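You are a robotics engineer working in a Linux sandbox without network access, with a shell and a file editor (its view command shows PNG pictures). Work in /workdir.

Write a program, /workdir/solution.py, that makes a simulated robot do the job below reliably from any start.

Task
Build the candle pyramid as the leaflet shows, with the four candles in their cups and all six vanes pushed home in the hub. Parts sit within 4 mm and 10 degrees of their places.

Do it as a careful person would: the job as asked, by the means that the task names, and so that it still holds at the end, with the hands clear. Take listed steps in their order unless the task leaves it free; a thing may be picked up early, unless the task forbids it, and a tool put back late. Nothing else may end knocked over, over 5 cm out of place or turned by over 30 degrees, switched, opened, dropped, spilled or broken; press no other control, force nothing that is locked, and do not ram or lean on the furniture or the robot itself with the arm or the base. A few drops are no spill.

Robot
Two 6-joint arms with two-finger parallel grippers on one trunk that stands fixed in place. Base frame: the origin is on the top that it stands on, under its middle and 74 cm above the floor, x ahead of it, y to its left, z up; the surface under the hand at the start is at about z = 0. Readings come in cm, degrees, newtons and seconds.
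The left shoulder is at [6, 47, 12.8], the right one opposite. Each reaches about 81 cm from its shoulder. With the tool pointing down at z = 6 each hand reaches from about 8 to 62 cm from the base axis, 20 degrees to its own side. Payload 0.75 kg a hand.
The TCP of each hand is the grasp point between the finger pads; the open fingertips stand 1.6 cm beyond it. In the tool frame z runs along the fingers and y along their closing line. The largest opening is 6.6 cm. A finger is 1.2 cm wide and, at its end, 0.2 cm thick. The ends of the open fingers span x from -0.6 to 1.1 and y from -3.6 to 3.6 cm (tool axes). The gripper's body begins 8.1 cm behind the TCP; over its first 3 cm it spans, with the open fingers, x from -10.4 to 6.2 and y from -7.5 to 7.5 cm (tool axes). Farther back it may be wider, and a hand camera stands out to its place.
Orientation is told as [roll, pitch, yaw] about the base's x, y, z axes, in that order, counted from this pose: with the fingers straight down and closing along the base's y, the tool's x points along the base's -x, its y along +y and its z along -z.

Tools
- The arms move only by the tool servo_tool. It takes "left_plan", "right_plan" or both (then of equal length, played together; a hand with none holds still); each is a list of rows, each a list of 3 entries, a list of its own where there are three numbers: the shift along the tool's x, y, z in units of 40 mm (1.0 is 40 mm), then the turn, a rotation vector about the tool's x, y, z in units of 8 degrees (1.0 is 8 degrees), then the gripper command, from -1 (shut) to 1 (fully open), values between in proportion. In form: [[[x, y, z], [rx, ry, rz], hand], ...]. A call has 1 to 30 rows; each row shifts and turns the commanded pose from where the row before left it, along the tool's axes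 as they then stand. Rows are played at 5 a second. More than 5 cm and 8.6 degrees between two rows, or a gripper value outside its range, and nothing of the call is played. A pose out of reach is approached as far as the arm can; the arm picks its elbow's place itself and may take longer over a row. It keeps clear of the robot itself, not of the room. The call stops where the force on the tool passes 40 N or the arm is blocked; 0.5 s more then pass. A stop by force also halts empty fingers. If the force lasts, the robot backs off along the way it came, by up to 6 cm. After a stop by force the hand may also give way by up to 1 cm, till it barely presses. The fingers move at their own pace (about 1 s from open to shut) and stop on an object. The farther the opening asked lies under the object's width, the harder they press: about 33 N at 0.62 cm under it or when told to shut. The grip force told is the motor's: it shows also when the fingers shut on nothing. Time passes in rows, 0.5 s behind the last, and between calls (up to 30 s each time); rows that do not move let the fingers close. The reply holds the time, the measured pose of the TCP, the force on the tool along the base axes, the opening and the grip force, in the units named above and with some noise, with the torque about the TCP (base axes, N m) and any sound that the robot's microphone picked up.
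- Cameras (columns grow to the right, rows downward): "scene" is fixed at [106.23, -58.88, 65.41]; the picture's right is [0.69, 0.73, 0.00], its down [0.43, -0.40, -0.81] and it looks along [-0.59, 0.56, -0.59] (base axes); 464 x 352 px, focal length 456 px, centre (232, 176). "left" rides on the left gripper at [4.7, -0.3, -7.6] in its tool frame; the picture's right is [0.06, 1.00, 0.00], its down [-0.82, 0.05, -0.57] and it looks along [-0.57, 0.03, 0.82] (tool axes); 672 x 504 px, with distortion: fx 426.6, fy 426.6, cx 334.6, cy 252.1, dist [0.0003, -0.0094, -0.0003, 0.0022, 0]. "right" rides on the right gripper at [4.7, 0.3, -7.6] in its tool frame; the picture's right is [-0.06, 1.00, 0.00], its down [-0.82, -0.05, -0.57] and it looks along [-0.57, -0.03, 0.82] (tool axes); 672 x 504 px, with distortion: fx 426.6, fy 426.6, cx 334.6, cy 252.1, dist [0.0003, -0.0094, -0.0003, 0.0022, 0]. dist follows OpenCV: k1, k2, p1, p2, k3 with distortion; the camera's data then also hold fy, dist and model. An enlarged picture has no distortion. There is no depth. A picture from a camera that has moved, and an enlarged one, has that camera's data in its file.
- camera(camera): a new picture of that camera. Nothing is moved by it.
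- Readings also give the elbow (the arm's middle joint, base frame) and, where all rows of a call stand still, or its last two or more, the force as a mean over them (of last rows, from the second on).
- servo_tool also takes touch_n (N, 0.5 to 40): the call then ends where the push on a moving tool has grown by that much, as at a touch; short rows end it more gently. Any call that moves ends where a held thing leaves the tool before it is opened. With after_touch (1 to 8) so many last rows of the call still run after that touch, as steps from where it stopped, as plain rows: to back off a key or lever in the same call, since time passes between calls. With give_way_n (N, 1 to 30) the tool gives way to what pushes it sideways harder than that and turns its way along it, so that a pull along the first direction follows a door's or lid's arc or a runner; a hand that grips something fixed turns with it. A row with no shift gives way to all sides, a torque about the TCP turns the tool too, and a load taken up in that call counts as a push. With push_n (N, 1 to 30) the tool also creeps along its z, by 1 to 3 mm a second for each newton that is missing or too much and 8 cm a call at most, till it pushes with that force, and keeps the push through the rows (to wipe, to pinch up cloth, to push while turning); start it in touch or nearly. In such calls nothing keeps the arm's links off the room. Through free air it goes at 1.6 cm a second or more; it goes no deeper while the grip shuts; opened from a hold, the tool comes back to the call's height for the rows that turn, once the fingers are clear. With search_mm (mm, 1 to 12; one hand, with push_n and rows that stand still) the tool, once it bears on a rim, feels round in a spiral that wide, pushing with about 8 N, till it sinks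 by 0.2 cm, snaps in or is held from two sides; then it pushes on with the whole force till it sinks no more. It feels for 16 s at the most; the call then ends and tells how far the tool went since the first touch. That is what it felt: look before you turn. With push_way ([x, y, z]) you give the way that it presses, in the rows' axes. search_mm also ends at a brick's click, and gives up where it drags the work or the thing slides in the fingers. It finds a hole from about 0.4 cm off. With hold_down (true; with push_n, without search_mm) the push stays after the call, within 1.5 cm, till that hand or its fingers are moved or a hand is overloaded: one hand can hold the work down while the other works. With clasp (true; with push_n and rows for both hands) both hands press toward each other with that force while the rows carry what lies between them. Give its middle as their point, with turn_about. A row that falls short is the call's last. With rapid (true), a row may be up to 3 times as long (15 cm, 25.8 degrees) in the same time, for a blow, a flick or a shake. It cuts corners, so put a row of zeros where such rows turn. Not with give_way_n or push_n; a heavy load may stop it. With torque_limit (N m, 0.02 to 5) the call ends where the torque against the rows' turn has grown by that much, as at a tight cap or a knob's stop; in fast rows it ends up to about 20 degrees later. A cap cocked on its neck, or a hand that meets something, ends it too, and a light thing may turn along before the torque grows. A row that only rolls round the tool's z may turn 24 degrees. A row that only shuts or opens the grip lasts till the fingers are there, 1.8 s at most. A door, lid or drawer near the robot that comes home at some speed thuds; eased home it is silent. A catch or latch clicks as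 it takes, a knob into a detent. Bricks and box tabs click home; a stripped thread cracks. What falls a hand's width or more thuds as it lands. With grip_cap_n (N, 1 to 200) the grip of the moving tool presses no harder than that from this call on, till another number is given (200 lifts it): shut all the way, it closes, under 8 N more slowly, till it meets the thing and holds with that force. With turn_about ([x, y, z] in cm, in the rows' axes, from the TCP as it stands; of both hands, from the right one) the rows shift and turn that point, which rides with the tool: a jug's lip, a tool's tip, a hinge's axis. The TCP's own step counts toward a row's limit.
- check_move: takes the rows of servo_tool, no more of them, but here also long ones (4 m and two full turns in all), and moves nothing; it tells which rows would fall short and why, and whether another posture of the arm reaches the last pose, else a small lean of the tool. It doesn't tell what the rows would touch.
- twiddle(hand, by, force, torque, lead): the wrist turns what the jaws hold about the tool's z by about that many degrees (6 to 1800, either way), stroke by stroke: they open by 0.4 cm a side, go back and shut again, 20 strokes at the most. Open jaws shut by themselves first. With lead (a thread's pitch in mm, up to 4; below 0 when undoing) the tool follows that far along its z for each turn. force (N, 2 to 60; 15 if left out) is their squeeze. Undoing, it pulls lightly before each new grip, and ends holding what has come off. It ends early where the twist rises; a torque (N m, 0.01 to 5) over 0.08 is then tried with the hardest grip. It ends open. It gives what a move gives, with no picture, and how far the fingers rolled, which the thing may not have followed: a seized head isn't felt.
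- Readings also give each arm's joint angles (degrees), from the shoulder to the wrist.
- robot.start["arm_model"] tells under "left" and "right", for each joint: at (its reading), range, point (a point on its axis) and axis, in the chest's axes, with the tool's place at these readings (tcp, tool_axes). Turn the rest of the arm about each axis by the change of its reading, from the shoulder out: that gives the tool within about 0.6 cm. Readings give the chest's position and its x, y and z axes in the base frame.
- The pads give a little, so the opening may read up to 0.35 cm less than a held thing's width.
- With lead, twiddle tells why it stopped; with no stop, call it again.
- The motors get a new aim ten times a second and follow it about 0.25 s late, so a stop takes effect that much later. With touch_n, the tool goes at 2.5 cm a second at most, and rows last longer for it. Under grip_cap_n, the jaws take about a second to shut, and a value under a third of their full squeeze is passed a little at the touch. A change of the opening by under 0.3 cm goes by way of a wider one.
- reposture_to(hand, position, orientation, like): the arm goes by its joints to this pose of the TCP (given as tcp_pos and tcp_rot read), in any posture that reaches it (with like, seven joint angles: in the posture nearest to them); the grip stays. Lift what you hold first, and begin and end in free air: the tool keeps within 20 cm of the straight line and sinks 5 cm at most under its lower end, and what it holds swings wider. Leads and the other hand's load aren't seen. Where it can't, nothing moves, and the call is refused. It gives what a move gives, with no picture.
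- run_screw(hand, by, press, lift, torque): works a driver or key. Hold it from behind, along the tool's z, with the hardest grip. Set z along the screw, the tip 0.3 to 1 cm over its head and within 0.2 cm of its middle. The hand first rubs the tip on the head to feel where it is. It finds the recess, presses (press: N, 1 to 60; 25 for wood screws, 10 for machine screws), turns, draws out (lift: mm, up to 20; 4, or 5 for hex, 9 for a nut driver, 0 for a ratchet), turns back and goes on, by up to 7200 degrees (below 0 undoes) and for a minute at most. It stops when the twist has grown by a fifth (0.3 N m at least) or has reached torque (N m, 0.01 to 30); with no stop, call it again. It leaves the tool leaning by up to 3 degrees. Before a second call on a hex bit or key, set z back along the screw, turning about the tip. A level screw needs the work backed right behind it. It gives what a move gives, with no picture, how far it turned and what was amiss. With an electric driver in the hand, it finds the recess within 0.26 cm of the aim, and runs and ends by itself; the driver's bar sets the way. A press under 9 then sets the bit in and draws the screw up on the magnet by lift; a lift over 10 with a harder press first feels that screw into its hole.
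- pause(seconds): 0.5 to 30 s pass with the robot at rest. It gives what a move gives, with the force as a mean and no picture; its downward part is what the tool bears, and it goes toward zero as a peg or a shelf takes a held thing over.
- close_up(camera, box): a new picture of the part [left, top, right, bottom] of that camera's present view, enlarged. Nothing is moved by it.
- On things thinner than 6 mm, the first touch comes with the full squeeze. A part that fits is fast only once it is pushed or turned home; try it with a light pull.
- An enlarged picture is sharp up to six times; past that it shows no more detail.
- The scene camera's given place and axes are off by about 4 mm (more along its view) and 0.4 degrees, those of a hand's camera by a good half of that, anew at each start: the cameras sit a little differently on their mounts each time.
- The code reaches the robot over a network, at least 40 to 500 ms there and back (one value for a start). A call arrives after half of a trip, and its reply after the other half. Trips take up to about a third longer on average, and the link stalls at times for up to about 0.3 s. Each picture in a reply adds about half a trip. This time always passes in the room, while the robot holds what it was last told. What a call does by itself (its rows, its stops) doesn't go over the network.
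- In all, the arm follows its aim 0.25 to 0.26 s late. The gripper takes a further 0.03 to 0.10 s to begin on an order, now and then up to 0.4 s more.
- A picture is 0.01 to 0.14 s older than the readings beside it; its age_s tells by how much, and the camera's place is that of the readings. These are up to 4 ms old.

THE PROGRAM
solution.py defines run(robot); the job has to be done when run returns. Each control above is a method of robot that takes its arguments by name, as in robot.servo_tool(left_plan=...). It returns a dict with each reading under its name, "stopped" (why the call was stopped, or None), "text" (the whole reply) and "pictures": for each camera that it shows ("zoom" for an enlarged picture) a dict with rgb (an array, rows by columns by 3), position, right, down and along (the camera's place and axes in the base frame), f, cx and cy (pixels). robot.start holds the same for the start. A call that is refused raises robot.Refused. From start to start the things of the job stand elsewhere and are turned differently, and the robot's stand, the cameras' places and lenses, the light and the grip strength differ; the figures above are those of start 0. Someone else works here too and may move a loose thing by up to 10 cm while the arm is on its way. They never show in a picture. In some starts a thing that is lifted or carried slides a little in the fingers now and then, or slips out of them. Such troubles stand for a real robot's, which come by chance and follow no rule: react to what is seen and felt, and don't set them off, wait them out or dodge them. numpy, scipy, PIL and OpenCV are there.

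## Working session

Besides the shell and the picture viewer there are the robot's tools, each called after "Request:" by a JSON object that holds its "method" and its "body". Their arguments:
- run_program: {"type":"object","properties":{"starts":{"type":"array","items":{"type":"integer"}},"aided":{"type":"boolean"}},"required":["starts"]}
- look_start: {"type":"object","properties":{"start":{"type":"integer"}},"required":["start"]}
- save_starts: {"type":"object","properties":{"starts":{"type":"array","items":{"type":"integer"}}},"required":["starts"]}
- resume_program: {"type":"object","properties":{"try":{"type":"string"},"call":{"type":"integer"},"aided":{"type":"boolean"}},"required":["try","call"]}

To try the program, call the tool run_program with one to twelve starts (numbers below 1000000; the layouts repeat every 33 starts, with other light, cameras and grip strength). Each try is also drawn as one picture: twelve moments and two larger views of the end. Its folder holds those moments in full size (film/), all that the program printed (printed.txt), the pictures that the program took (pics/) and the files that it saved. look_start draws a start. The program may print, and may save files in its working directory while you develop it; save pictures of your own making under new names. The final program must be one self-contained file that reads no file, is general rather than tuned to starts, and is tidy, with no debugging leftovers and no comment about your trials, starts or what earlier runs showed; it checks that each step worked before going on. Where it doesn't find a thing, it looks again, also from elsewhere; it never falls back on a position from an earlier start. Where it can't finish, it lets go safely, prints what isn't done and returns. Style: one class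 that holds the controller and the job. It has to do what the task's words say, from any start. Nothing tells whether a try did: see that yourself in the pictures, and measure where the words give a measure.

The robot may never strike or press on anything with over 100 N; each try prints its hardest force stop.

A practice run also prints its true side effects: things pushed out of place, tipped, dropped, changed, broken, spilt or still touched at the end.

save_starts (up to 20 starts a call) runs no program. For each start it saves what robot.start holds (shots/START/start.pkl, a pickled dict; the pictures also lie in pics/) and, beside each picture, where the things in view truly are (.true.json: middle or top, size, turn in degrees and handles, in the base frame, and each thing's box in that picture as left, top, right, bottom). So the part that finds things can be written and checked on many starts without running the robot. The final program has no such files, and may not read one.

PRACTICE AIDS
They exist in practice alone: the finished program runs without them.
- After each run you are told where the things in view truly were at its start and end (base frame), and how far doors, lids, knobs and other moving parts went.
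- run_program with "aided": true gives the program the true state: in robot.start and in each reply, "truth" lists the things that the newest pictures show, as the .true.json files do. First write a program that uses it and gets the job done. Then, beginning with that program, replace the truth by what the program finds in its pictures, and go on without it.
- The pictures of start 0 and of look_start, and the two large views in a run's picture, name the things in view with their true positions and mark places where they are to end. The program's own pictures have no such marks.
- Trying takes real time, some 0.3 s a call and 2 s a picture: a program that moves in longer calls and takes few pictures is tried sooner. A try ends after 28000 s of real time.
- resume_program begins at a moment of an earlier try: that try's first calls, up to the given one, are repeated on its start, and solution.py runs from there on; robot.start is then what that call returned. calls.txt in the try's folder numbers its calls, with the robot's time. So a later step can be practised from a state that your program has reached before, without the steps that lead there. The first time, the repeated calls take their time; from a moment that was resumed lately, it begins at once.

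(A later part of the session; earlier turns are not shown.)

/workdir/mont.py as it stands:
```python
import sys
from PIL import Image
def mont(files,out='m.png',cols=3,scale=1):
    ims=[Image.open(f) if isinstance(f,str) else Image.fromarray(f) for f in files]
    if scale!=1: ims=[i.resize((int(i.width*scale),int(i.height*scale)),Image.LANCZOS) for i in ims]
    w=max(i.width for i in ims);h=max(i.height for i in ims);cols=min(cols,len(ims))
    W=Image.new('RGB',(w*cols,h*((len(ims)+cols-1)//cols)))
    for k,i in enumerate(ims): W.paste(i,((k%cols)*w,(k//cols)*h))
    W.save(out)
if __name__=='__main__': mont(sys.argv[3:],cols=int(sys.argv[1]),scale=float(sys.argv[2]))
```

Request:
{"method": "run_program", "body": {"starts": [34,71,90,61,96,41,53,60,35,59], "aided": true}}

```text
start 34: the program ran to its end; ended at 1647 s after 1030 calls; force stops 0; side effects: none; picture: runs/031_start34/film.png
truly, at the start (base frame, cm): pyramid foot middle [51.7, 5.3, 2.9], turned 6.0 degrees; tree turntable middle [59.1, -11.5, 3.8], turned 90.0 degrees; turned post middle [53.6, -27.0, 2.2], turned 78.0 degrees; turned post middle [58.6, -27.0, 2.2], turned 78.0 degrees; pyramid yoke middle [70.5, -15.4, 1.2], turned -88.0 degrees; brass shaft middle [47.6, -22.5, 2.6], turned 180.0 degrees; small beeswax candle middle [40.6, -31.4, 4.3], turned 90.0 degrees; small beeswax candle middle [40.6, -26.6, 4.3], turned 90.0 degrees; small beeswax candle middle [40.6, -21.8, 4.3], turned 90.0 degrees; small beeswax candle middle [40.6, -17.0, 4.3], turned 90.0 degrees; vane hub middle [31.7, -28.3, 3.0], turned -61.0 degrees; pyramid vane middle [45.0, 18.1, 2.1], turned 90.0 degrees; pyramid vane middle [45.0, 24.3, 2.1], turned 90.0 degrees; pyramid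 vane middle [45.0, 30.5, 2.1], turned 90.0 degrees; pyramid vane middle [45.0, 36.7, 2.1], turned 90.0 degrees; pyramid vane middle [59.0, 24.2, 2.1], turned 90.0 degrees
truly, at the end (base frame, cm): pyramid foot middle [51.7, 5.3, 2.9], turned 6.0 degrees; tree turntable middle [51.7, 5.4, 5.4], turned 55.0 degrees; turned post middle [57.9, 6.0, 10.0], turned 15.0 degrees; turned post middle [45.6, 4.8, 10.0], turned 94.0 degrees; pyramid yoke middle [51.7, 5.4, 16.1], turned -174.0 degrees; brass shaft middle [51.7, 5.4, 11.5], turned 96.0 degrees; small beeswax candle middle [46.7, 9.5, 5.9], turned 98.0 degrees; small beeswax candle middle [47.6, 0.2, 5.9], turned 16.0 degrees; small beeswax candle middle [56.8, 1.1, 5.9], turned -133.0 degrees; small beeswax candle middle [55.9, 10.4, 5.9], turned 69.0 degrees; vane hub middle [51.8, 5.5, 20.6], turned 44.0 degrees; pyramid vane middle [53.1, -0.3, 21.3], turned -166.0 degrees; pyramid vane middle [50.5, 11.4, 21.2], turned 13.0 degrees; pyramid vane middle [46.0, 7.3, 21.2], turned 73.0 degrees; pyramid vane middle [47.4, 1.4, 21.4], turned 136.0 degrees; pyramid vane middle [56.2, 9.7, 21.2], turned -47.0 degrees
The pyramid is built.

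start 71: the program ran to its end; ended at 1358 s after 855 calls; force stops 0; side effects: none; picture: runs/031_start71/film.png
truly, at the start (base frame, cm): pyramid foot middle [49.0, 5.0, 2.9], turned 90.0 degrees; tree turntable middle [66.9, -13.7, 3.8], turned -178.0 degrees; turned post middle [54.0, -26.5, 2.2], turned 31.0 degrees; turned post middle [59.0, -26.5, 2.2], turned 31.0 degrees; pyramid yoke middle [69.6, 21.7, 1.5], turned 85.0 degrees; brass shaft middle [48.0, -22.0, 2.6], turned 180.0 degrees; small beeswax candle middle [41.0, -31.0, 4.3], turned 90.0 degrees; small beeswax candle middle [41.0, -26.2, 4.3], turned 90.0 degrees; small beeswax candle middle [41.0, -21.4, 4.3], turned 90.0 degrees; small beeswax candle middle [41.0, -16.6, 4.3], turned 90.0 degrees; vane hub middle [41.5, -9.5, 4.4], turned 90.0 degrees; pyramid vane middle [45.2, 18.5, 2.1], turned 90.0 degrees; pyramid vane middle [45.2, 24.7, 2.1], turned 90.0 degrees; pyramid vane middle [45.2, 30.9, 2.1], turned 90.0 degrees; pyramid vane middle [45.2, 37.1, 2.1], turned 90.0 degrees; pyramid vane middle [59.2, 24.7, 2.1], turned 90.0 degrees
truly, at the end (base frame, cm): pyramid foot middle [49.0, 5.0, 2.9], turned 90.0 degrees; tree turntable middle [49.0, 5.0, 5.4], turned -92.0 degrees; turned post middle [49.0, 11.1, 10.0], turned 88.0 degrees; turned post middle [49.0, -1.3, 10.0], turned 88.0 degrees; pyramid yoke middle [49.1, 4.9, 16.1], turned 90.0 degrees; brass shaft middle [49.1, 5.0, 11.5], turned 77.0 degrees; small beeswax candle middle [53.7, 0.3, 5.9], turned 68.0 degrees; small beeswax candle middle [53.7, 9.7, 5.9], turned 102.0 degrees; small beeswax candle middle [44.4, 0.3, 5.9], turned 44.0 degrees; small beeswax candle middle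 [44.4, 9.7, 5.9], turned 162.0 degrees; vane hub middle [49.2, 4.9, 20.6], turned -171.0 degrees; pyramid vane middle [47.0, -0.7, 21.3], turned 161.0 degrees; pyramid vane middle [43.2, 4.1, 21.3], turned 99.0 degrees; pyramid vane middle [51.5, 10.5, 21.3], turned -22.0 degrees; pyramid vane middle [45.5, 9.6, 21.4], turned 41.0 degrees; pyramid vane middle [55.2, 5.7, 21.2], turned -82.0 degrees
The pyramid is built.

start 90: the program ran to its end; ended at 1058 s after 748 calls; force stops 0; side effects: none; picture: runs/031_start90/film.png
truly, at the start (base frame, cm): pyramid foot middle [57.2, 4.1, 2.9], turned -3.0 degrees; tree turntable middle [59.1, -11.9, 3.8], turned 89.0 degrees; turned post middle [53.4, -27.4, 2.2], turned 162.0 degrees; turned post middle [58.4, -27.4, 2.2], turned 162.0 degrees; pyramid yoke middle [70.8, 12.8, 0.6], turned 89.0 degrees; brass shaft middle [47.5, -22.8, 2.6], turned 179.0 degrees; small beeswax candle middle [40.3, -31.7, 4.3], turned 89.0 degrees; small beeswax candle middle [40.4, -26.9, 4.3], turned 89.0 degrees; small beeswax candle middle [40.4, -22.1, 4.3], turned 89.0 degrees; small beeswax candle middle [40.5, -17.3, 4.3], turned 89.0 degrees; vane hub middle [66.1, -22.0, 4.4], turned -115.0 degrees; pyramid vane middle [45.2, 17.8, 2.1], turned 89.0 degrees; pyramid vane middle [45.2, 24.0, 2.1], turned 89.0 degrees; pyramid vane middle [45.3, 30.2, 2.1], turned 89.0 degrees; pyramid vane middle [45.4, 36.4, 2.1], turned 89.0 degrees; pyramid vane middle [59.2, 23.8, 2.1], turned 89.0 degrees
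truly, at the end (base frame, cm): pyramid foot middle [57.2, 4.1, 2.9], turned -3.0 degrees; tree turntable middle [57.2, 4.2, 5.4], turned 178.0 degrees; turned post middle [63.4, 3.8, 10.0], turned 15.0 degrees; turned post middle [51.1, 4.5, 10.0], turned 87.0 degrees; pyramid yoke middle [57.3, 4.2, 16.1], turned 177.0 degrees; brass shaft middle [57.3, 4.2, 11.5], turned 73.0 degrees; small beeswax candle middle [52.3, -0.3, 5.9], turned -140.0 degrees; small beeswax candle middle [61.6, -0.8, 5.9], turned -132.0 degrees; small beeswax candle middle [52.8, 9.0, 5.9], turned 131.0 degrees; small beeswax candle middle [62.1, 8.5, 5.9], turned 101.0 degrees; vane hub middle [57.4, 4.2, 20.6], turned -73.0 degrees; pyramid vane middle [55.8, 10.0, 21.3], turned 17.0 degrees; pyramid vane middle [59.2, -1.6, 21.2], turned -163.0 degrees; pyramid vane middle [61.6, 8.5, 21.2], turned -44.0 degrees; pyramid vane middle [51.6, 5.5, 21.4], turned 80.0 degrees; pyramid vane middle [53.3, -0.2, 21.3], turned 138.0 degrees
The pyramid is built.

start 61: the program ran to its end; ended at 1117 s after 714 calls; force stops 0; side effects: none; picture: runs/031_start61/film.png
truly, at the start (base frame, cm): pyramid foot middle [52.6, -6.4, 2.9], turned -110.0 degrees; tree turntable middle [72.7, -21.7, 3.8], turned 168.0 degrees; turned post middle [58.7, -32.1, 2.2], turned 57.0 degrees; turned post middle [63.7, -32.1, 2.2], turned 57.0 degrees; pyramid yoke middle [67.2, 12.2, 2.0], turned 177.0 degrees; brass shaft middle [52.7, -27.7, 2.6], turned -179.0 degrees; small beeswax candle middle [45.8, -36.7, 4.3], turned 91.0 degrees; small beeswax candle middle [45.7, -31.9, 4.3], turned 91.0 degrees; small beeswax candle middle [45.7, -27.1, 4.3], turned 91.0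 degrees; small beeswax candle middle [45.6, -22.3, 4.3], turned 91.0 degrees; vane hub middle [38.1, -39.6, 3.0], turned 88.0 degrees; pyramid vane middle [49.5, 12.8, 2.1], turned 91.0 degrees; pyramid vane middle [49.4, 19.0, 2.1], turned 91.0 degrees; pyramid vane middle [49.3, 25.2, 2.1], turned 91.0 degrees; pyramid vane middle [49.3, 31.4, 2.1], turned 91.0 degrees; pyramid vane middle [63.4, 19.1, 2.1], turned 91.0 degrees
truly, at the end (base frame, cm): pyramid foot middle [52.2, -6.2, 2.9], turned -118.0 degrees; tree turntable middle [52.2, -6.1, 5.4], turned -117.0 degrees; turned post middle [49.4, -11.5, 10.0], turned 62.0 degrees; turned post middle [55.2, -0.5, 10.0], turned 63.0 degrees; pyramid yoke middle [52.4, -5.8, 16.1], turned 62.0 degrees; brass shaft middle [52.4, -5.9, 11.5], turned 77.0 degrees; small beeswax candle middle [58.5, -4.1, 5.9], turned 82.0 degrees; small beeswax candle middle [50.2, 0.1, 5.9], turned 67.0 degrees; small beeswax candle middle [54.2, -12.5, 5.9], turned 110.0 degrees; vane hub middle [52.6, -5.6, 20.6], turned 44.0 degrees; pyramid vane middle [46.8, -3.8, 21.4], turned 76.0 degrees; pyramid vane middle [58.4, -7.3, 21.1], turned -107.0 degrees; pyramid vane middle [51.3, 0.3, 21.0], turned 12.0 degrees; pyramid vane middle [49.3, 31.4, 2.1], turned 91.0 degrees; pyramid vane middle [57.1, -1.4, 20.9], turned -48.0 degrees; pyramid vane middle [63.3, 25.4, 2.1], turned 91.0 degrees
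Not done: vane, vane. Last trouble: no hand can bring the vane to its seat.

start 96: the program ran to its end; ended at 475 s after 268 calls; force stops 0; side effects: none; picture: runs/031_start96/film.png
truly, at the start (base frame, cm): pyramid foot middle [48.4, 5.1, 2.9], turned 90.0 degrees; tree turntable middle [62.4, -10.8, 3.8], turned -164.0 degrees; turned post middle [53.3, -26.4, 2.2], turned 39.0 degrees; turned post middle [58.3, -26.4, 2.2], turned 39.0 degrees; pyramid yoke middle [69.1, 7.6, 1.5], turned 95.0 degrees; brass shaft middle [47.4, -21.9, 2.6], turned 180.0 degrees; small beeswax candle middle [40.3, -30.9, 4.3], turned 90.0 degrees; small beeswax candle middle [40.3, -26.1, 4.3], turned 90.0 degrees; small beeswax candle middle [40.3, -21.3, 4.3], turned 90.0 degrees; small beeswax candle middle [40.3, -16.5, 4.3], turned 90.0 degrees; vane hub middle [31.8, -30.4, 3.0], turned -101.0 degrees; pyramid vane middle [44.7, 18.6, 2.1], turned 90.0 degrees; pyramid vane middle [44.7, 24.8, 2.1], turned 90.0 degrees; pyramid vane middle [44.7, 31.0, 2.1], turned 90.0 degrees; pyramid vane middle [44.8, 37.2, 2.1], turned 90.0 degrees; pyramid vane middle [58.7, 24.8, 2.1], turned 90.0 degrees
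truly, at the end (base frame, cm): pyramid foot middle [48.4, 5.1, 2.9], turned 90.0 degrees; tree turntable middle [48.4, 5.2, 5.4], turned -91.0 degrees; turned post middle [48.5, 11.3, 10.0], turned 88.0 degrees; turned post middle [48.4, -1.1, 10.0], turned 88.0 degrees; pyramid yoke middle [69.7, 7.7, 0.6], turned 91.0 degrees; brass shaft middle [47.4, -21.9, 2.6], turned 180.0 degrees; small beeswax candle middle [40.3, -30.9, 4.3], turned 90.0 degrees; small beeswax candle middle [40.3, -26.1, 4.3], turned 90.0 degrees; small beeswax candle middle [40.3, -21.3, 4.3], turned 90.0 degrees; small beeswax candle middle [40.3, -16.5, 4.3], turned 90.0 degrees; vane hub middle [31.8, -30.4, 3.0], turned -101.0 degrees; pyramid vane middle [44.7, 18.6, 2.1], turned 90.0 degrees; pyramid vane middle [44.7, 24.8, 2.1], turned 90.0 degrees; pyramid vane middle [44.7, 31.0, 2.1], turned 90.0 degrees; pyramid vane middle [44.8, 37.2, 2.1], turned 90.0 degrees; pyramid vane middle [58.7, 24.8, 2.1], turned 90.0 degrees
Not done: yoke, shaft, candle, candle, candle, candle, hub, vane, vane, vane, vane, vane, vane. Last trouble: no hand can bring the yoke to its seat.

start 41: the program ran to its end; ended at 1015 s after 672 calls; force stops 0; side effects: none; picture: runs/031_start41/film.png
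truly, at the start (base frame, cm): pyramid foot middle [44.1, -7.7, 2.9], turned 90.0 degrees; tree turntable middle [58.8, -17.7, 3.8], turned 89.0 degrees; turned post middle [53.0, -33.1, 2.2], turned 24.0 degrees; turned post middle [58.0, -33.2, 2.2], turned 24.0 degrees; pyramid yoke middle [65.8, -3.9, 2.0], turned 79.0 degrees; brass shaft middle [47.1, -28.5, 2.6], turned 179.0 degrees; small beeswax candle middle [39.9, -37.4, 4.3], turned 89.0 degrees; small beeswax candle middle [40.0, -32.6, 4.3], turned 89.0 degrees; small beeswax candle middle [40.1, -27.8, 4.3], turned 89.0 degrees; small beeswax candle middle [40.2, -23.0, 4.3], turned 89.0 degrees; vane hub middle [70.1, -27.1, 2.9], turned 98.0 degrees; pyramid vane middle [45.1, 12.0, 2.1], turned 89.0 degrees; pyramid vane middle [45.2, 18.2, 2.1], turned 89.0 degrees; pyramid vane middle [45.3, 24.4, 2.1], turned 89.0 degrees; pyramid vane middle [45.4, 30.6, 2.1], turned 89.0 degrees; pyramid vane middle [59.2, 18.0, 2.1], turned 89.0 degrees
truly, at the end (base frame, cm): pyramid foot middle [44.1, -7.7, 2.9], turned 90.0 degrees; tree turntable middle [44.1, -7.7, 5.4], turned 91.0 degrees; turned post middle [44.1, -1.6, 10.0], turned 90.0 degrees; turned post middle [44.2, -14.0, 10.0], turned -1.0 degrees; pyramid yoke middle [44.1, -7.7, 16.1], turned 90.0 degrees; brass shaft middle [44.1, -7.7, 11.5], turned 34.0 degrees; small beeswax candle middle [39.4, -12.5, 5.9], turned -116.0 degrees; small beeswax candle middle [48.8, -12.4, 5.9], turned -65.0 degrees; small beeswax candle middle [48.7, -3.1, 5.9], turned 122.0 degrees; small beeswax candle middle [39.4, -3.1, 5.9], turned 79.0 degrees; vane hub middle [44.3, -7.7, 20.6], turned -85.0 degrees; pyramid vane middle [38.8, -5.1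, 21.4], turned 67.0 degrees; pyramid vane middle [49.3, -4.3, 21.2], turned -56.0 degrees; pyramid vane middle [43.8, -1.6, 21.2], turned 5.0 degrees; pyramid vane middle [49.7, -10.3, 21.2], turned -116.0 degrees; pyramid vane middle [39.2, -11.0, 21.3], turned 125.0 degrees
The pyramid is built.

start 53: the program ran to its end; ended at 974 s after 741 calls; force stops 0; side effects: none; picture: runs/031_start53/film.png
truly, at the start (base frame, cm): pyramid foot middle [49.2, -8.4, 2.9], turned 76.0 degrees; tree turntable middle [66.6, -20.7, 3.8], turned 108.0 degrees; turned post middle [57.9, -34.1, 2.2], turned 22.0 degrees; turned post middle [62.9, -34.2, 2.2], turned 22.0 degrees; pyramid yoke middle [67.2, -2.8, 2.0], turned 89.0 degrees; brass shaft middle [52.1, -29.4, 2.6], turned 179.0 degrees; small beeswax candle middle [44.8, -38.3, 4.3], turned 89.0 degrees; small beeswax candle middle [44.9, -33.5, 4.3], turned 89.0 degrees; small beeswax candle middle [45.1, -28.7, 4.3], turned 89.0 degrees; small beeswax candle middle [45.2, -23.9, 4.3], turned 89.0 degrees; vane hub middle [38.3, -32.8, 3.0], turned -106.0 degrees; pyramid vane middle [50.3, 11.1, 2.1], turned 89.0 degrees; pyramid vane middle [50.4, 17.3, 2.1], turned 89.0 degrees; pyramid vane middle [50.6, 23.5, 2.1], turned 89.0 degrees; pyramid vane middle [50.7, 29.7, 2.1], turned 89.0 degrees; pyramid vane middle [64.4, 17.0, 2.1], turned 89.0 degrees
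truly, at the end (base frame, cm): pyramid foot middle [49.2, -8.3, 2.9], turned 76.0 degrees; tree turntable middle [49.2, -8.4, 5.4], turned 78.0 degrees; turned post middle [50.8, -2.4, 10.0], turned 76.0 degrees; turned post middle [47.9, -14.4, 10.0], turned 76.0 degrees; pyramid yoke middle [49.5, -8.4, 16.1], turned 76.0 degrees; brass shaft middle [49.4, -8.4, 11.5], turned 26.0 degrees; small beeswax candle middle [54.8, -4.9, 5.9], turned 89.0 degrees; small beeswax candle middle [43.6, -11.8, 5.9], turned 41.0 degrees; small beeswax candle middle [52.6, -13.9, 5.9], turned 59.0 degrees; small beeswax candle middle [45.8, -2.7, 5.9], turned 39.0 degrees; vane hub middle [49.8, -8.4, 20.6], turned -28.0 degrees; pyramid vane middle [49.9, -14.4, 21.3], turned -178.0 degrees; pyramid vane middle [55.1, -11.3, 20.9], turned -120.0 degrees; pyramid vane middle [55.0, -5.3, 20.9], turned -60.0 degrees; pyramid vane middle [50.7, 29.7, 2.1], turned 89.0 degrees; pyramid vane middle [44.5, -5.6, 21.6], turned 66.0 degrees
Not done: vane. Last trouble: no hand can bring the vane to its seat.

start 60: the program ran to its end; ended at 952 s after 463 calls; force stops 0; side effects: none; picture: runs/031_start60/film.png
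truly, at the start (base frame, cm): pyramid foot middle [48.7, -4.9, 2.9], turned -171.0 degrees; tree turntable middle [71.3, -28.7, 3.8], turned 94.0 degrees; turned post middle [59.0, -32.4, 2.2], turned 26.0 degrees; turned post middle [64.0, -32.3, 2.2], turned 26.0 degrees; pyramid yoke middle [62.5, -21.3, 2.0], turned -5.0 degrees; brass shaft middle [52.9, -28.1, 2.6], turned -179.0 degrees; small beeswax candle middle [46.1, -37.2, 4.3], turned 91.0 degrees; small beeswax candle middle [46.0, -32.4, 4.3], turned 91.0 degrees; small beeswax candle middle [45.9, -27.6, 4.3], turned 91.0 degrees; small beeswax candle middle [45.8, -22.8, 4.3], turned 91.0 degrees; vane hub middle [39.3, -31.3, 3.0], turned -5.0 degrees; pyramid vane middle [49.2, 12.4, 2.1], turned 91.0 degrees; pyramid vane middle [49.1, 18.6, 2.1], turned 91.0 degrees; pyramid vane middle [48.9, 24.8, 2.1], turned 91.0 degrees; pyramid vane middle [48.8, 31.0, 2.1], turned 91.0 degrees; pyramid vane middle [63.1, 18.9, 2.1], turned 91.0 degrees
truly, at the end (base frame, cm): pyramid foot middle [48.7, -4.9, 2.9], turned -171.0 degrees; tree turntable middle [48.7, -4.8, 5.4], turned -171.0 degrees; turned post middle [56.3, -34.5, 2.2], turned 12.0 degrees; turned post middle [54.8, -3.8, 10.0], turned 8.0 degrees; pyramid yoke middle [62.5, -22.2, 2.0], turned -1.0 degrees; brass shaft middle [52.9, -28.1, 2.6], turned -179.0 degrees; small beeswax candle middle [46.1, -37.2, 4.3], turned 91.0 degrees; small beeswax candle middle [46.0, -32.4, 4.3], turned 91.0 degrees; small beeswax candle middle [45.9, -27.6, 4.3], turned 91.0 degrees; small beeswax candle middle [45.8, -22.8, 4.3], turned 91.0 degrees; vane hub middle [39.3, -31.3, 3.0], turned -5.0 degrees; pyramid vane middle [49.2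, 12.4, 2.1], turned 91.0 degrees; pyramid vane middle [49.1, 18.6, 2.1], turned 91.0 degrees; pyramid vane middle [48.9, 24.8, 2.1], turned 91.0 degrees; pyramid vane middle [48.8, 31.0, 2.1], turned 91.0 degrees; pyramid vane middle [63.1, 18.9, 2.1], turned 91.0 degrees
Not done: post, yoke, shaft, candle, candle, candle, candle, hub, vane, vane, vane, vane, vane, vane. Last trouble: the post does not lie in the fingers as it should.

start 35: the program ran to its end; ended at 1148 s after 771 calls; force stops 0; side effects: none; picture: runs/031_start35/film.png
truly, at the start (base frame, cm): pyramid foot middle [50.5, 7.4, 2.9], turned 175.0 degrees; tree turntable middle [66.0, -12.1, 3.8], turned 108.0 degrees; turned post middle [59.0, -25.5, 2.2], turned 16.0 degrees; turned post middle [64.0, -25.4, 2.2], turned 16.0 degrees; pyramid yoke middle [67.3, 6.1, 2.0], turned 90.0 degrees; brass shaft middle [53.0, -21.0, 2.6], turned -180.0 degrees; small beeswax candle middle [46.0, -30.0, 4.3], turned 90.0 degrees; small beeswax candle middle [46.0, -25.2, 4.3], turned 90.0 degrees; small beeswax candle middle [46.0, -20.4, 4.3], turned 90.0 degrees; small beeswax candle middle [45.9, -15.6, 4.3], turned 90.0 degrees; vane hub middle [37.5, -29.3, 2.4], turned -81.0 degrees; pyramid vane middle [50.0, 19.5, 2.1], turned 90.0 degrees; pyramid vane middle [50.0, 25.7, 2.1], turned 90.0 degrees; pyramid vane middle [49.9, 31.9, 2.1], turned 90.0 degrees; pyramid vane middle [49.9, 38.1, 2.1], turned 90.0 degrees; pyramid vane middle [64.0, 25.8, 2.1], turned 90.0 degrees
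truly, at the end (base frame, cm): pyramid foot middle [50.5, 7.4, 2.9], turned 175.0 degrees; tree turntable middle [50.6, 7.4, 5.4], turned 146.0 degrees; turned post middle [56.7, 6.9, 10.0], turned 75.0 degrees; turned post middle [44.4, 7.9, 10.0], turned 84.0 degrees; pyramid yoke middle [50.6, 7.4, 16.1], turned 175.0 degrees; brass shaft middle [50.6, 7.3, 11.5], turned 96.0 degrees; small beeswax candle middle [46.3, 12.4, 5.9], turned -6.0 degrees; small beeswax candle middle [55.6, 11.6, 5.9], turned 18.0 degrees; small beeswax candle middle [45.5, 3.2, 5.9], turned 122.0 degrees; small beeswax candle middle [54.8, 2.4, 5.9], turned 56.0 degrees; vane hub middle [50.8, 7.3, 20.6], turned -117.0 degrees; pyramid vane middle [54.0, 2.2, 21.2], turned -148.0 degrees; pyramid vane middle [48.0, 2.0, 21.3], turned 153.0 degrees; pyramid vane middle [56.8, 7.5, 21.1], turned -88.0 degrees; pyramid vane middle [53.6, 12.6, 21.2], turned -28.0 degrees; pyramid vane middle [47.6, 12.4, 21.3], turned 33.0 degrees
The pyramid is built.

start 59: the program ran to its end; ended at 1063 s after 815 calls; force stops 0; side effects: none; picture: runs/031_start59/film.png
truly, at the start (base frame, cm): pyramid foot middle [42.8, 6.0, 2.9], turned -2.0 degrees; tree turntable middle [34.8, -31.4, 3.5], turned -177.0 degrees; turned post middle [54.4, -25.1, 2.2], turned 16.0 degrees; turned post middle [59.4, -25.1, 2.2], turned 16.0 degrees; pyramid yoke middle [62.3, 6.5, 2.0], turned 91.0 degrees; brass shaft middle [48.4, -20.8, 2.6], turned -179.0 degrees; small beeswax candle middle [41.5, -29.9, 4.3], turned 91.0 degrees; small beeswax candle middle [41.4, -25.1, 4.3], turned 91.0 degrees; small beeswax candle middle [41.4, -20.3, 4.3], turned 91.0 degrees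; small beeswax candle middle [41.3, -15.5, 4.3], turned 91.0 degrees; vane hub middle [61.0, -8.1, 4.4], turned -111.0 degrees; pyramid vane middle [44.8, 19.7, 2.1], turned 91.0 degrees; pyramid vane middle [44.7, 25.9, 2.1], turned 91.0 degrees; pyramid vane middle [44.6, 32.1, 2.1], turned 91.0 degrees; pyramid vane middle [44.4, 38.3, 2.1], turned 91.0 degrees; pyramid vane middle [58.7, 26.1, 2.1], turned 91.0 degrees
truly, at the end (base frame, cm): pyramid foot middle [42.9, 6.0, 2.9], turned -2.0 degrees; tree turntable middle [42.9, 6.0, 5.4], turned -3.0 degrees; turned post middle [36.7, 6.1, 10.0], turned 88.0 degrees; turned post middle [49.1, 5.6, 10.0], turned 88.0 degrees; pyramid yoke middle [42.8, 5.7, 16.1], turned 178.0 degrees; brass shaft middle [42.8, 5.8, 11.5], turned 131.0 degrees; small beeswax candle middle [38.0, 1.5, 5.9], turned 159.0 degrees; small beeswax candle middle [47.4, 1.2, 5.9], turned 135.0 degrees; small beeswax candle middle [47.7, 10.5, 5.9], turned 36.0 degrees; vane hub middle [42.8, 5.5, 20.6], turned 80.0 degrees; pyramid vane middle [47.3, 1.5, 21.1], turned -132.0 degrees; pyramid vane middle [41.9, -0.5, 21.1], turned 174.0 degrees; pyramid vane middle [37.1, 3.4, 21.1], turned 110.0 degrees; pyramid vane middle [44.4, 38.3, 2.1], turned 91.0 degrees; pyramid vane middle [48.4, 7.4, 21.4], turned -69.0 degrees; pyramid vane middle [38.1, 9.2, 21.5], turned 54.0 degrees
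Not done: vane. Last trouble: no hand can bring the vane to its seat.
```

```bash
cd /workdir; cat /tmp/s3.txt | awk '{print $1, $(NF-1), $NF}' | tr '\n' ';'; grep -c "TROUBLE\|NOROUTE\|NOSLIDE" /tmp/s3.txt; for f in runs/031*/log.txt; do echo "$f $(grep STEP $f | tail -1)"; grep "TROUBLE\|LOST\|TEXT\|CRASH\|foot turn" $f | cut -c1-130 | sed 's/TROUBLE //; s/ [0-9]*s\]/]/' | uniq -f1 -c | head -14; done
```

```text
0 58s 147MB;3 63s 147MB;4 76s 152MB;6 217s 152MB;7 112s 152MB;9 105s 152MB;10 73s 152MB;11 82s 152MB;12 148s 152MB;13 100s 164MB;15 156s 169MB;16 134s 169MB;17 101s 169MB;18 77s 169MB;19 100s 169MB;21 83s 169MB;22 72s 169MB;23 92s 169MB;25 60s 169MB;26 86s 169MB;29 72s 169MB;31 61s 169MB;32 80s 169MB;0
runs/031_start34/log.txt [1028 1636s] STEP 16 cpu 411 real 3364 MB 169
      1 [49] TEXT servo_tool stopped in row 16 (left hand): the held thing left the tool; the commanded pose is now the measured one 
      1 [49] LOST yoke [38.14 18.85  7.32]
      1 [51] the yoke slipped out of the fingers
      1 [149] LOST post [ 58.16 -27.27   2.23]
      1 [149] the post is not where it was
      3 [210] no hand can bring the yoke to its seat
      1 [263] the fingers did not get a good hold of the yoke
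      1 [280] LOST yoke [36.7  18.22  1.27]
      1 [320] TEXT servo_tool stopped in row 14 (left hand): the held thing left the tool; the commanded pose is now the measured one
      1 [320] LOST yoke [35.93 17.12 12.92]
      1 [322] the yoke slipped out of the fingers
      1 [420] TEXT servo_tool stopped in row 1 (right hand): the held thing left the tool; the commanded pose is now the measured one
      1 [420] LOST shaft [ 47.4  -22.59   4.45]
      1 [422] the shaft slipped out of the fingers
runs/031_start35/log.txt [769 1133s] STEP 16 cpu 266 real 2546 MB 206
      1 [32] TEXT servo_tool stopped in row 11 (right hand): the held thing left the tool; the commanded pose is now the measured one 
      1 [32] LOST turntable [56.1  -6.07 16.87]
      1 [34] the turntable slipped out of the fingers
runs/031_start41/log.txt [670 1005s] STEP 16 cpu 196 real 2211 MB 173
      1 [494] no hand can bring the vane to its seat
runs/031_start53/log.txt [741 920s] STEP 15 cpu 246 real 2223 MB 169
      1 [398] LOST vane [63.52 16.92  2.02]
      1 [398] the vane is not where it was
      8 [662] no hand can bring the vane to its seat
runs/031_start59/log.txt [815 1008s] STEP 15 cpu 264 real 2485 MB 202
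      1 [131] TEXT servo_tool stopped in row 12 (left hand): the held thing left the tool; the commanded pose is now the measured one
      1 [131] LOST yoke [55.27  7.56 22.28]
      1 [133] the yoke slipped out of the fingers
      8 [732] no hand can bring the vane to its seat
runs/031_start60/log.txt [461 943s] STEP 2 cpu 232 real 1649 MB 174
      2 [39] the fingers did not get a good hold of the yoke
      1 [96] LOST yoke [ 62.36 -21.54   2.39]
      1 [96] the yoke is not where it was
      9 [196] the post does not lie in the fingers as it should
runs/031_start61/log.txt [714 1055s] STEP 14 cpu 319 real 2465 MB 202
      1 [21] foot turn -14
      8 [628] no hand can bring the vane to its seat
runs/031_start71/log.txt [852 1338s] STEP 16 cpu 229 real 2832 MB 204
      1 [30] TEXT servo_tool stopped in row 4 (left hand): the held thing left the tool; the commanded pose is now the measured one st
      1 [30] LOST yoke [70.14 21.45  3.29]
      1 [32] the yoke slipped out of the fingers
runs/031_start90/log.txt [745 1045s] STEP 16 cpu 189 real 2295 MB 231
      1 [682] no hand can bring the vane to its seat
runs/031_start96/log.txt [268 415s] STEP 3 cpu 194 real 1105 MB 203
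      1 [29] the fingers did not get a good hold of the yoke
      1 [52] LOST yoke [69.77  7.    1.47]
      1 [52] the yoke is not where it was
      1 [173] no hand can bring the yoke to its seat
      1 [190] LOST yoke [69.7   7.53  1.48]
      7 [206] no hand can bring the yoke to its seat
```

```bash
cd /workdir; for s in 34 35 59 71; do echo "== $s"; grep -v "home_in\|doubt\|  look\|STEP\|TRUTH" runs/031_start$s/log.txt | grep -B4 -A0 "slipped\|good hold" | grep -v "^--\|LOST\|TEXT" | cut -c1-150; done; grep -h "TEXT" runs/031_start34/log.txt | head -1 | cut -c1-500
```

```text
== 34
[43 121s] moved [-0.04 -0.11  0.12] [-0.23 -0.29 -0.1 ]
[46 127s] gripped yoke 1.14 1.2 30.7 0
[51 135s] TROUBLE the yoke slipped out of the fingers
[235 372s] TROUBLE no hand can bring the yoke to its seat
[246 372s] plan yoke left 10.98 relay
[250 411s] moved [-0.03 -0.13 -0.16] [ 0.59 -0.1   0.22]
[261 426s] gripped yoke 0.0 1.2 23.8 0
[263 430s] TROUBLE the fingers did not get a good hold of the yoke
[312 564s] moved [ 0.07 -0.23  0.15] [-0.4   0.34 -0.47]
[317 572s] gripped yoke 2.33 2.4 30.7 0
[322 580s] TROUBLE the yoke slipped out of the fingers
[414 709s] moved [ 0.03 -0.03 -0.15] [-4.62  0.51  1.19]
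[417 715s] gripped shaft 0.68 0.8 31.1 0
[422 721s] TROUBLE the shaft slipped out of the fingers
== 35
[24 57s] moved [-0.05 -0.04  0.04] [ 0.27 -0.03  0.2 ]
[29 63s] gripped turntable 1.67 1.78 33.7 0
[34 70s] TROUBLE the turntable slipped out of the fingers
== 59
[124 188s] moved [ 0.01  0.   -0.03] [ 0.2   0.24 -0.32]
[127 193s] gripped yoke 2.31 2.4 32.8 10
[133 206s] TROUBLE the yoke slipped out of the fingers
== 71
[24 59s] moved [ 0.26  0.05 -0.25] [-1.44  1.55 -0.68]
[29 67s] gripped yoke 0.89 1.05 33.1 0
[32 71s] TROUBLE the yoke slipped out of the fingers
[49 133s] TEXT servo_tool stopped in row 16 (left hand): the held thing left the tool; the commanded pose is now the measured one stopped in row 16 (left hand): the held thing left the tool; the commanded pose is now the measured one
```

```bash
cd /workdir; grep -v "home_in\|doubt\|STEP" runs/031_start60/log.txt | sed -n '/plan\|prepare/,$p' | cut -c1-170 | awk 'NR<22 || (NR>75 && NR<112)'
```

```text
[22 65s] prepare yoke None ('right', np.float64(7.6), 'right', np.float64(0.2))
[24 84s]   look right f427 yoke-.25/z2.0/s.8
[25 84s]   look scene f2482 yoke+.65/z2.4/s.7
[26 84s]   look scene f2484 yoke+.67/z1.4/s.7
[26 84s] moved [ 0.04 -0.09 -0.01] [-1.96 -0.73  1.5 ]
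[28 89s]   look right f427 yoke-.19/z1.7/s.9
[37 103s] gripped yoke 0.0 1.2 25.8 0
[39 107s] TROUBLE the fingers did not get a good hold of the yoke
[53 121s]   look scene f414 foot+.93/z.3/s.7 turn+.89/z1.0/s.5 post+.95/z.7/s.7 post+.94/z.5/s.8 yoke+.77/z3.0/s.9 shaf+.91/z.6/s.9 cand+.86/z.9/s.7 cand+.85/z.2/s.6 cand
[53 121s] prepare yoke None ('right', np.float64(8.1), 'right', np.float64(0.2))
[56 144s]   look right f427 yoke-.16/z1.2/s.7
[57 144s]   look scene f2482 yoke+.69/z.8/s.8
[58 144s]   look scene f2482 yoke+.68/z.5/s.9
[58 144s] moved [-0.01 -0.03  0.  ] [-0.71 -0.33  0.22]
[60 148s]   look right f427 yoke-.09/z.8/s.8
[71 164s] gripped yoke 0.0 1.2 25.2 0
[73 168s] TROUBLE the fingers did not get a good hold of the yoke
[86 177s]   look scene f414 foot+.93/z.1/s.7 turn+.88/z.3/s.5 post+.95/z.5/s.7 post+.95/z.5/s.8 yoke+.78/z3.6/s.9 shaf+.82/z.9/s.9 cand+.86/z.8/s.7 cand+.84/z.2/s.6 cand+
[86 177s] prepare yoke None ('right', np.float64(8.1), 'right', np.float64(0.2))
[89 200s]   look right f427 yoke-.13/z1.1/s.9
[90 200s]   look scene f2481 yoke-.64/z.4/s.8
[187 454s]   look right f427 post-.56/z.6/s.7
[190 461s] gripped post 1.46 1.58 32.8 0
[192 462s]   look right f427 post-.40/z.8/s.8
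[193 462s]   look scene f2482 post?.87/z.8/s.2
[196 469s] TROUBLE the post does not lie in the fingers as it should
[211 486s]   look scene f414 foot+.92/z.4/s.6 turn+.90/z.2/s.6 post+.90/z.4/s.8 post+.92/z.5/s.8 shaf+.91/z.4/s.9 cand+.86/z.9/s.7 cand+.85/z.2/s.5 cand+.85/z.2/s.6 cand+
[224 518s]   look left f427 foot+.89/z.5/s.6 turn+.94/z.5/s.4 vane+.96/z.6/s.8 vane+.95/z1.5/s.8
[226 529s] yoke adopt True 0.7
[226 529s]   look right f427 foot+.76/z2.5/s.6 turn-.57/z1.6/s.6 post+.85/z1.1/s.9 vane+.81/z1.3/s.9
[226 529s] plan post right 3.19 direct
[229 549s]   look right f427 post+.86/z1.1/s.9
[230 549s]   look scene f2481 post+.96/z2.1/s.8
[230 549s] moved [ 0.11 -0.03 -0.03] [ 0.27 -0.44  0.34]
[233 555s] gripped post 1.48 1.58 32.9 0
[235 557s]   look right f427 post+.68/z.5/s.8
[238 570s]   look right f427 post-.57/z.5/s.8
[239 570s]   look scene f2478 foot+.90/z.6/s.5 post+.90/z.6/s.6
[241 575s]   look left f915 foot+.91/z.5/s.5 post+.91/z1.1/s.5
[243 578s]   look left f915 foot+.90/z.7/s.6 post+.92/z1.1/s.6
[243 578s] TRUTH foot [48.7, -4.9, 2.9] t0 d[-0.18  0.08  0.13] | post [54.6, -3.7, 12.8] t179 d[-0.11  0.1   0.11] | 
[248 585s] peck post 1.3 [1.07 0.15] [-5.0, -8.1, 4.1]
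[251 589s] peck post 1.3 [0.84 0.06] [0.6, -0.2, 1.7]
[252 589s]   look right f427 post-.55/z.4/s.8
[253 589s]   look scene f2482 foot+.92/z.3/s.5 post+.91/z.8/s.6
[254 589s]   look left f950 foot+.90/z.7/s.5 post+.92/z1.1/s.5
[254 589s] TRUTH foot [48.7, -4.9, 2.9] t0 d[-0.18  0.08  0.13] | post [54.8, -3.9, 10.8] t180 d[-0.19  0.02  0.08] | 
[254 589s] seen [0.78 0.08]
[256 593s]   look right f427 post-.55/z.5/s.8
[257 593s]   look scene f2484 foot+.93/z.5/s.4 post+.92/z.9/s.6
[258 593s]   look left f959 foot+.87/z.8/s.5 post+.91/z.8/s.5
[258 593s] TRUTH foot [48.7, -4.9, 2.9] t0 d[-0.18  0.08  0.13] | post [54.8, -3.8, 10.0] t180 d[-0.12  0.03  0.09] | 
[258 593s] in [-0.01  0.05] [-0.4, 0.5, 3.1]
[261 599s]   look scene f2482 post+.93/z1.4/s.6
[262 599s]   look left f960 post+.93/z1.4/s.7
[263 599s]   look right f427 post+.94/z1.4/s.9
[263 599s] TRUTH post [54.8, -3.8, 10.0] t180 d[-0.13  0.    0.08] | 
```

```bash
cd /workdir; ls runs/031_start60/ov | head -50 | tr '\n' ' '; python3 mont.py 3 0.7 runs/031_start60/ov/{0024_right,0025_scene,0187_right,0192_right,0193_scene,0238_right}.jpg
```

```text
0017_left.jpg 0019_left.jpg 0020_right.jpg 0022_right.jpg 0024_right.jpg 0025_scene.jpg 0026_scene.jpg 0028_right.jpg 0056_right.jpg 0057_scene.jpg 0058_scene.jpg 0060_right.jpg 0089_right.jpg 0090_scene.jpg 0091_scene.jpg 0093_right.jpg 0096_left.jpg 0124_left.jpg 0126_right.jpg 0128_left.jpg 0130_right.jpg 0132_left.jpg 0134_right.jpg 0136_left.jpg 0138_right.jpg 0140_left.jpg 0142_right.jpg 0144_right.jpg 0145_scene.jpg 0150_right.jpg 0151_scene.jpg 0153_right.jpg 0154_scene.jpg 0156_left.jpg 0164_right.jpg 0165_scene.jpg 0166_left.jpg 0168_right.jpg 0169_scene.jpg 0170_left.jpg 0173_scene.jpg 0174_left.jpg 0175_right.jpg 0178_right.jpg 0179_scene.jpg 0180_scene.jpg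 0183_right.jpg 0184_scene.jpg 0185_scene.jpg 0187_right.jpg 
```

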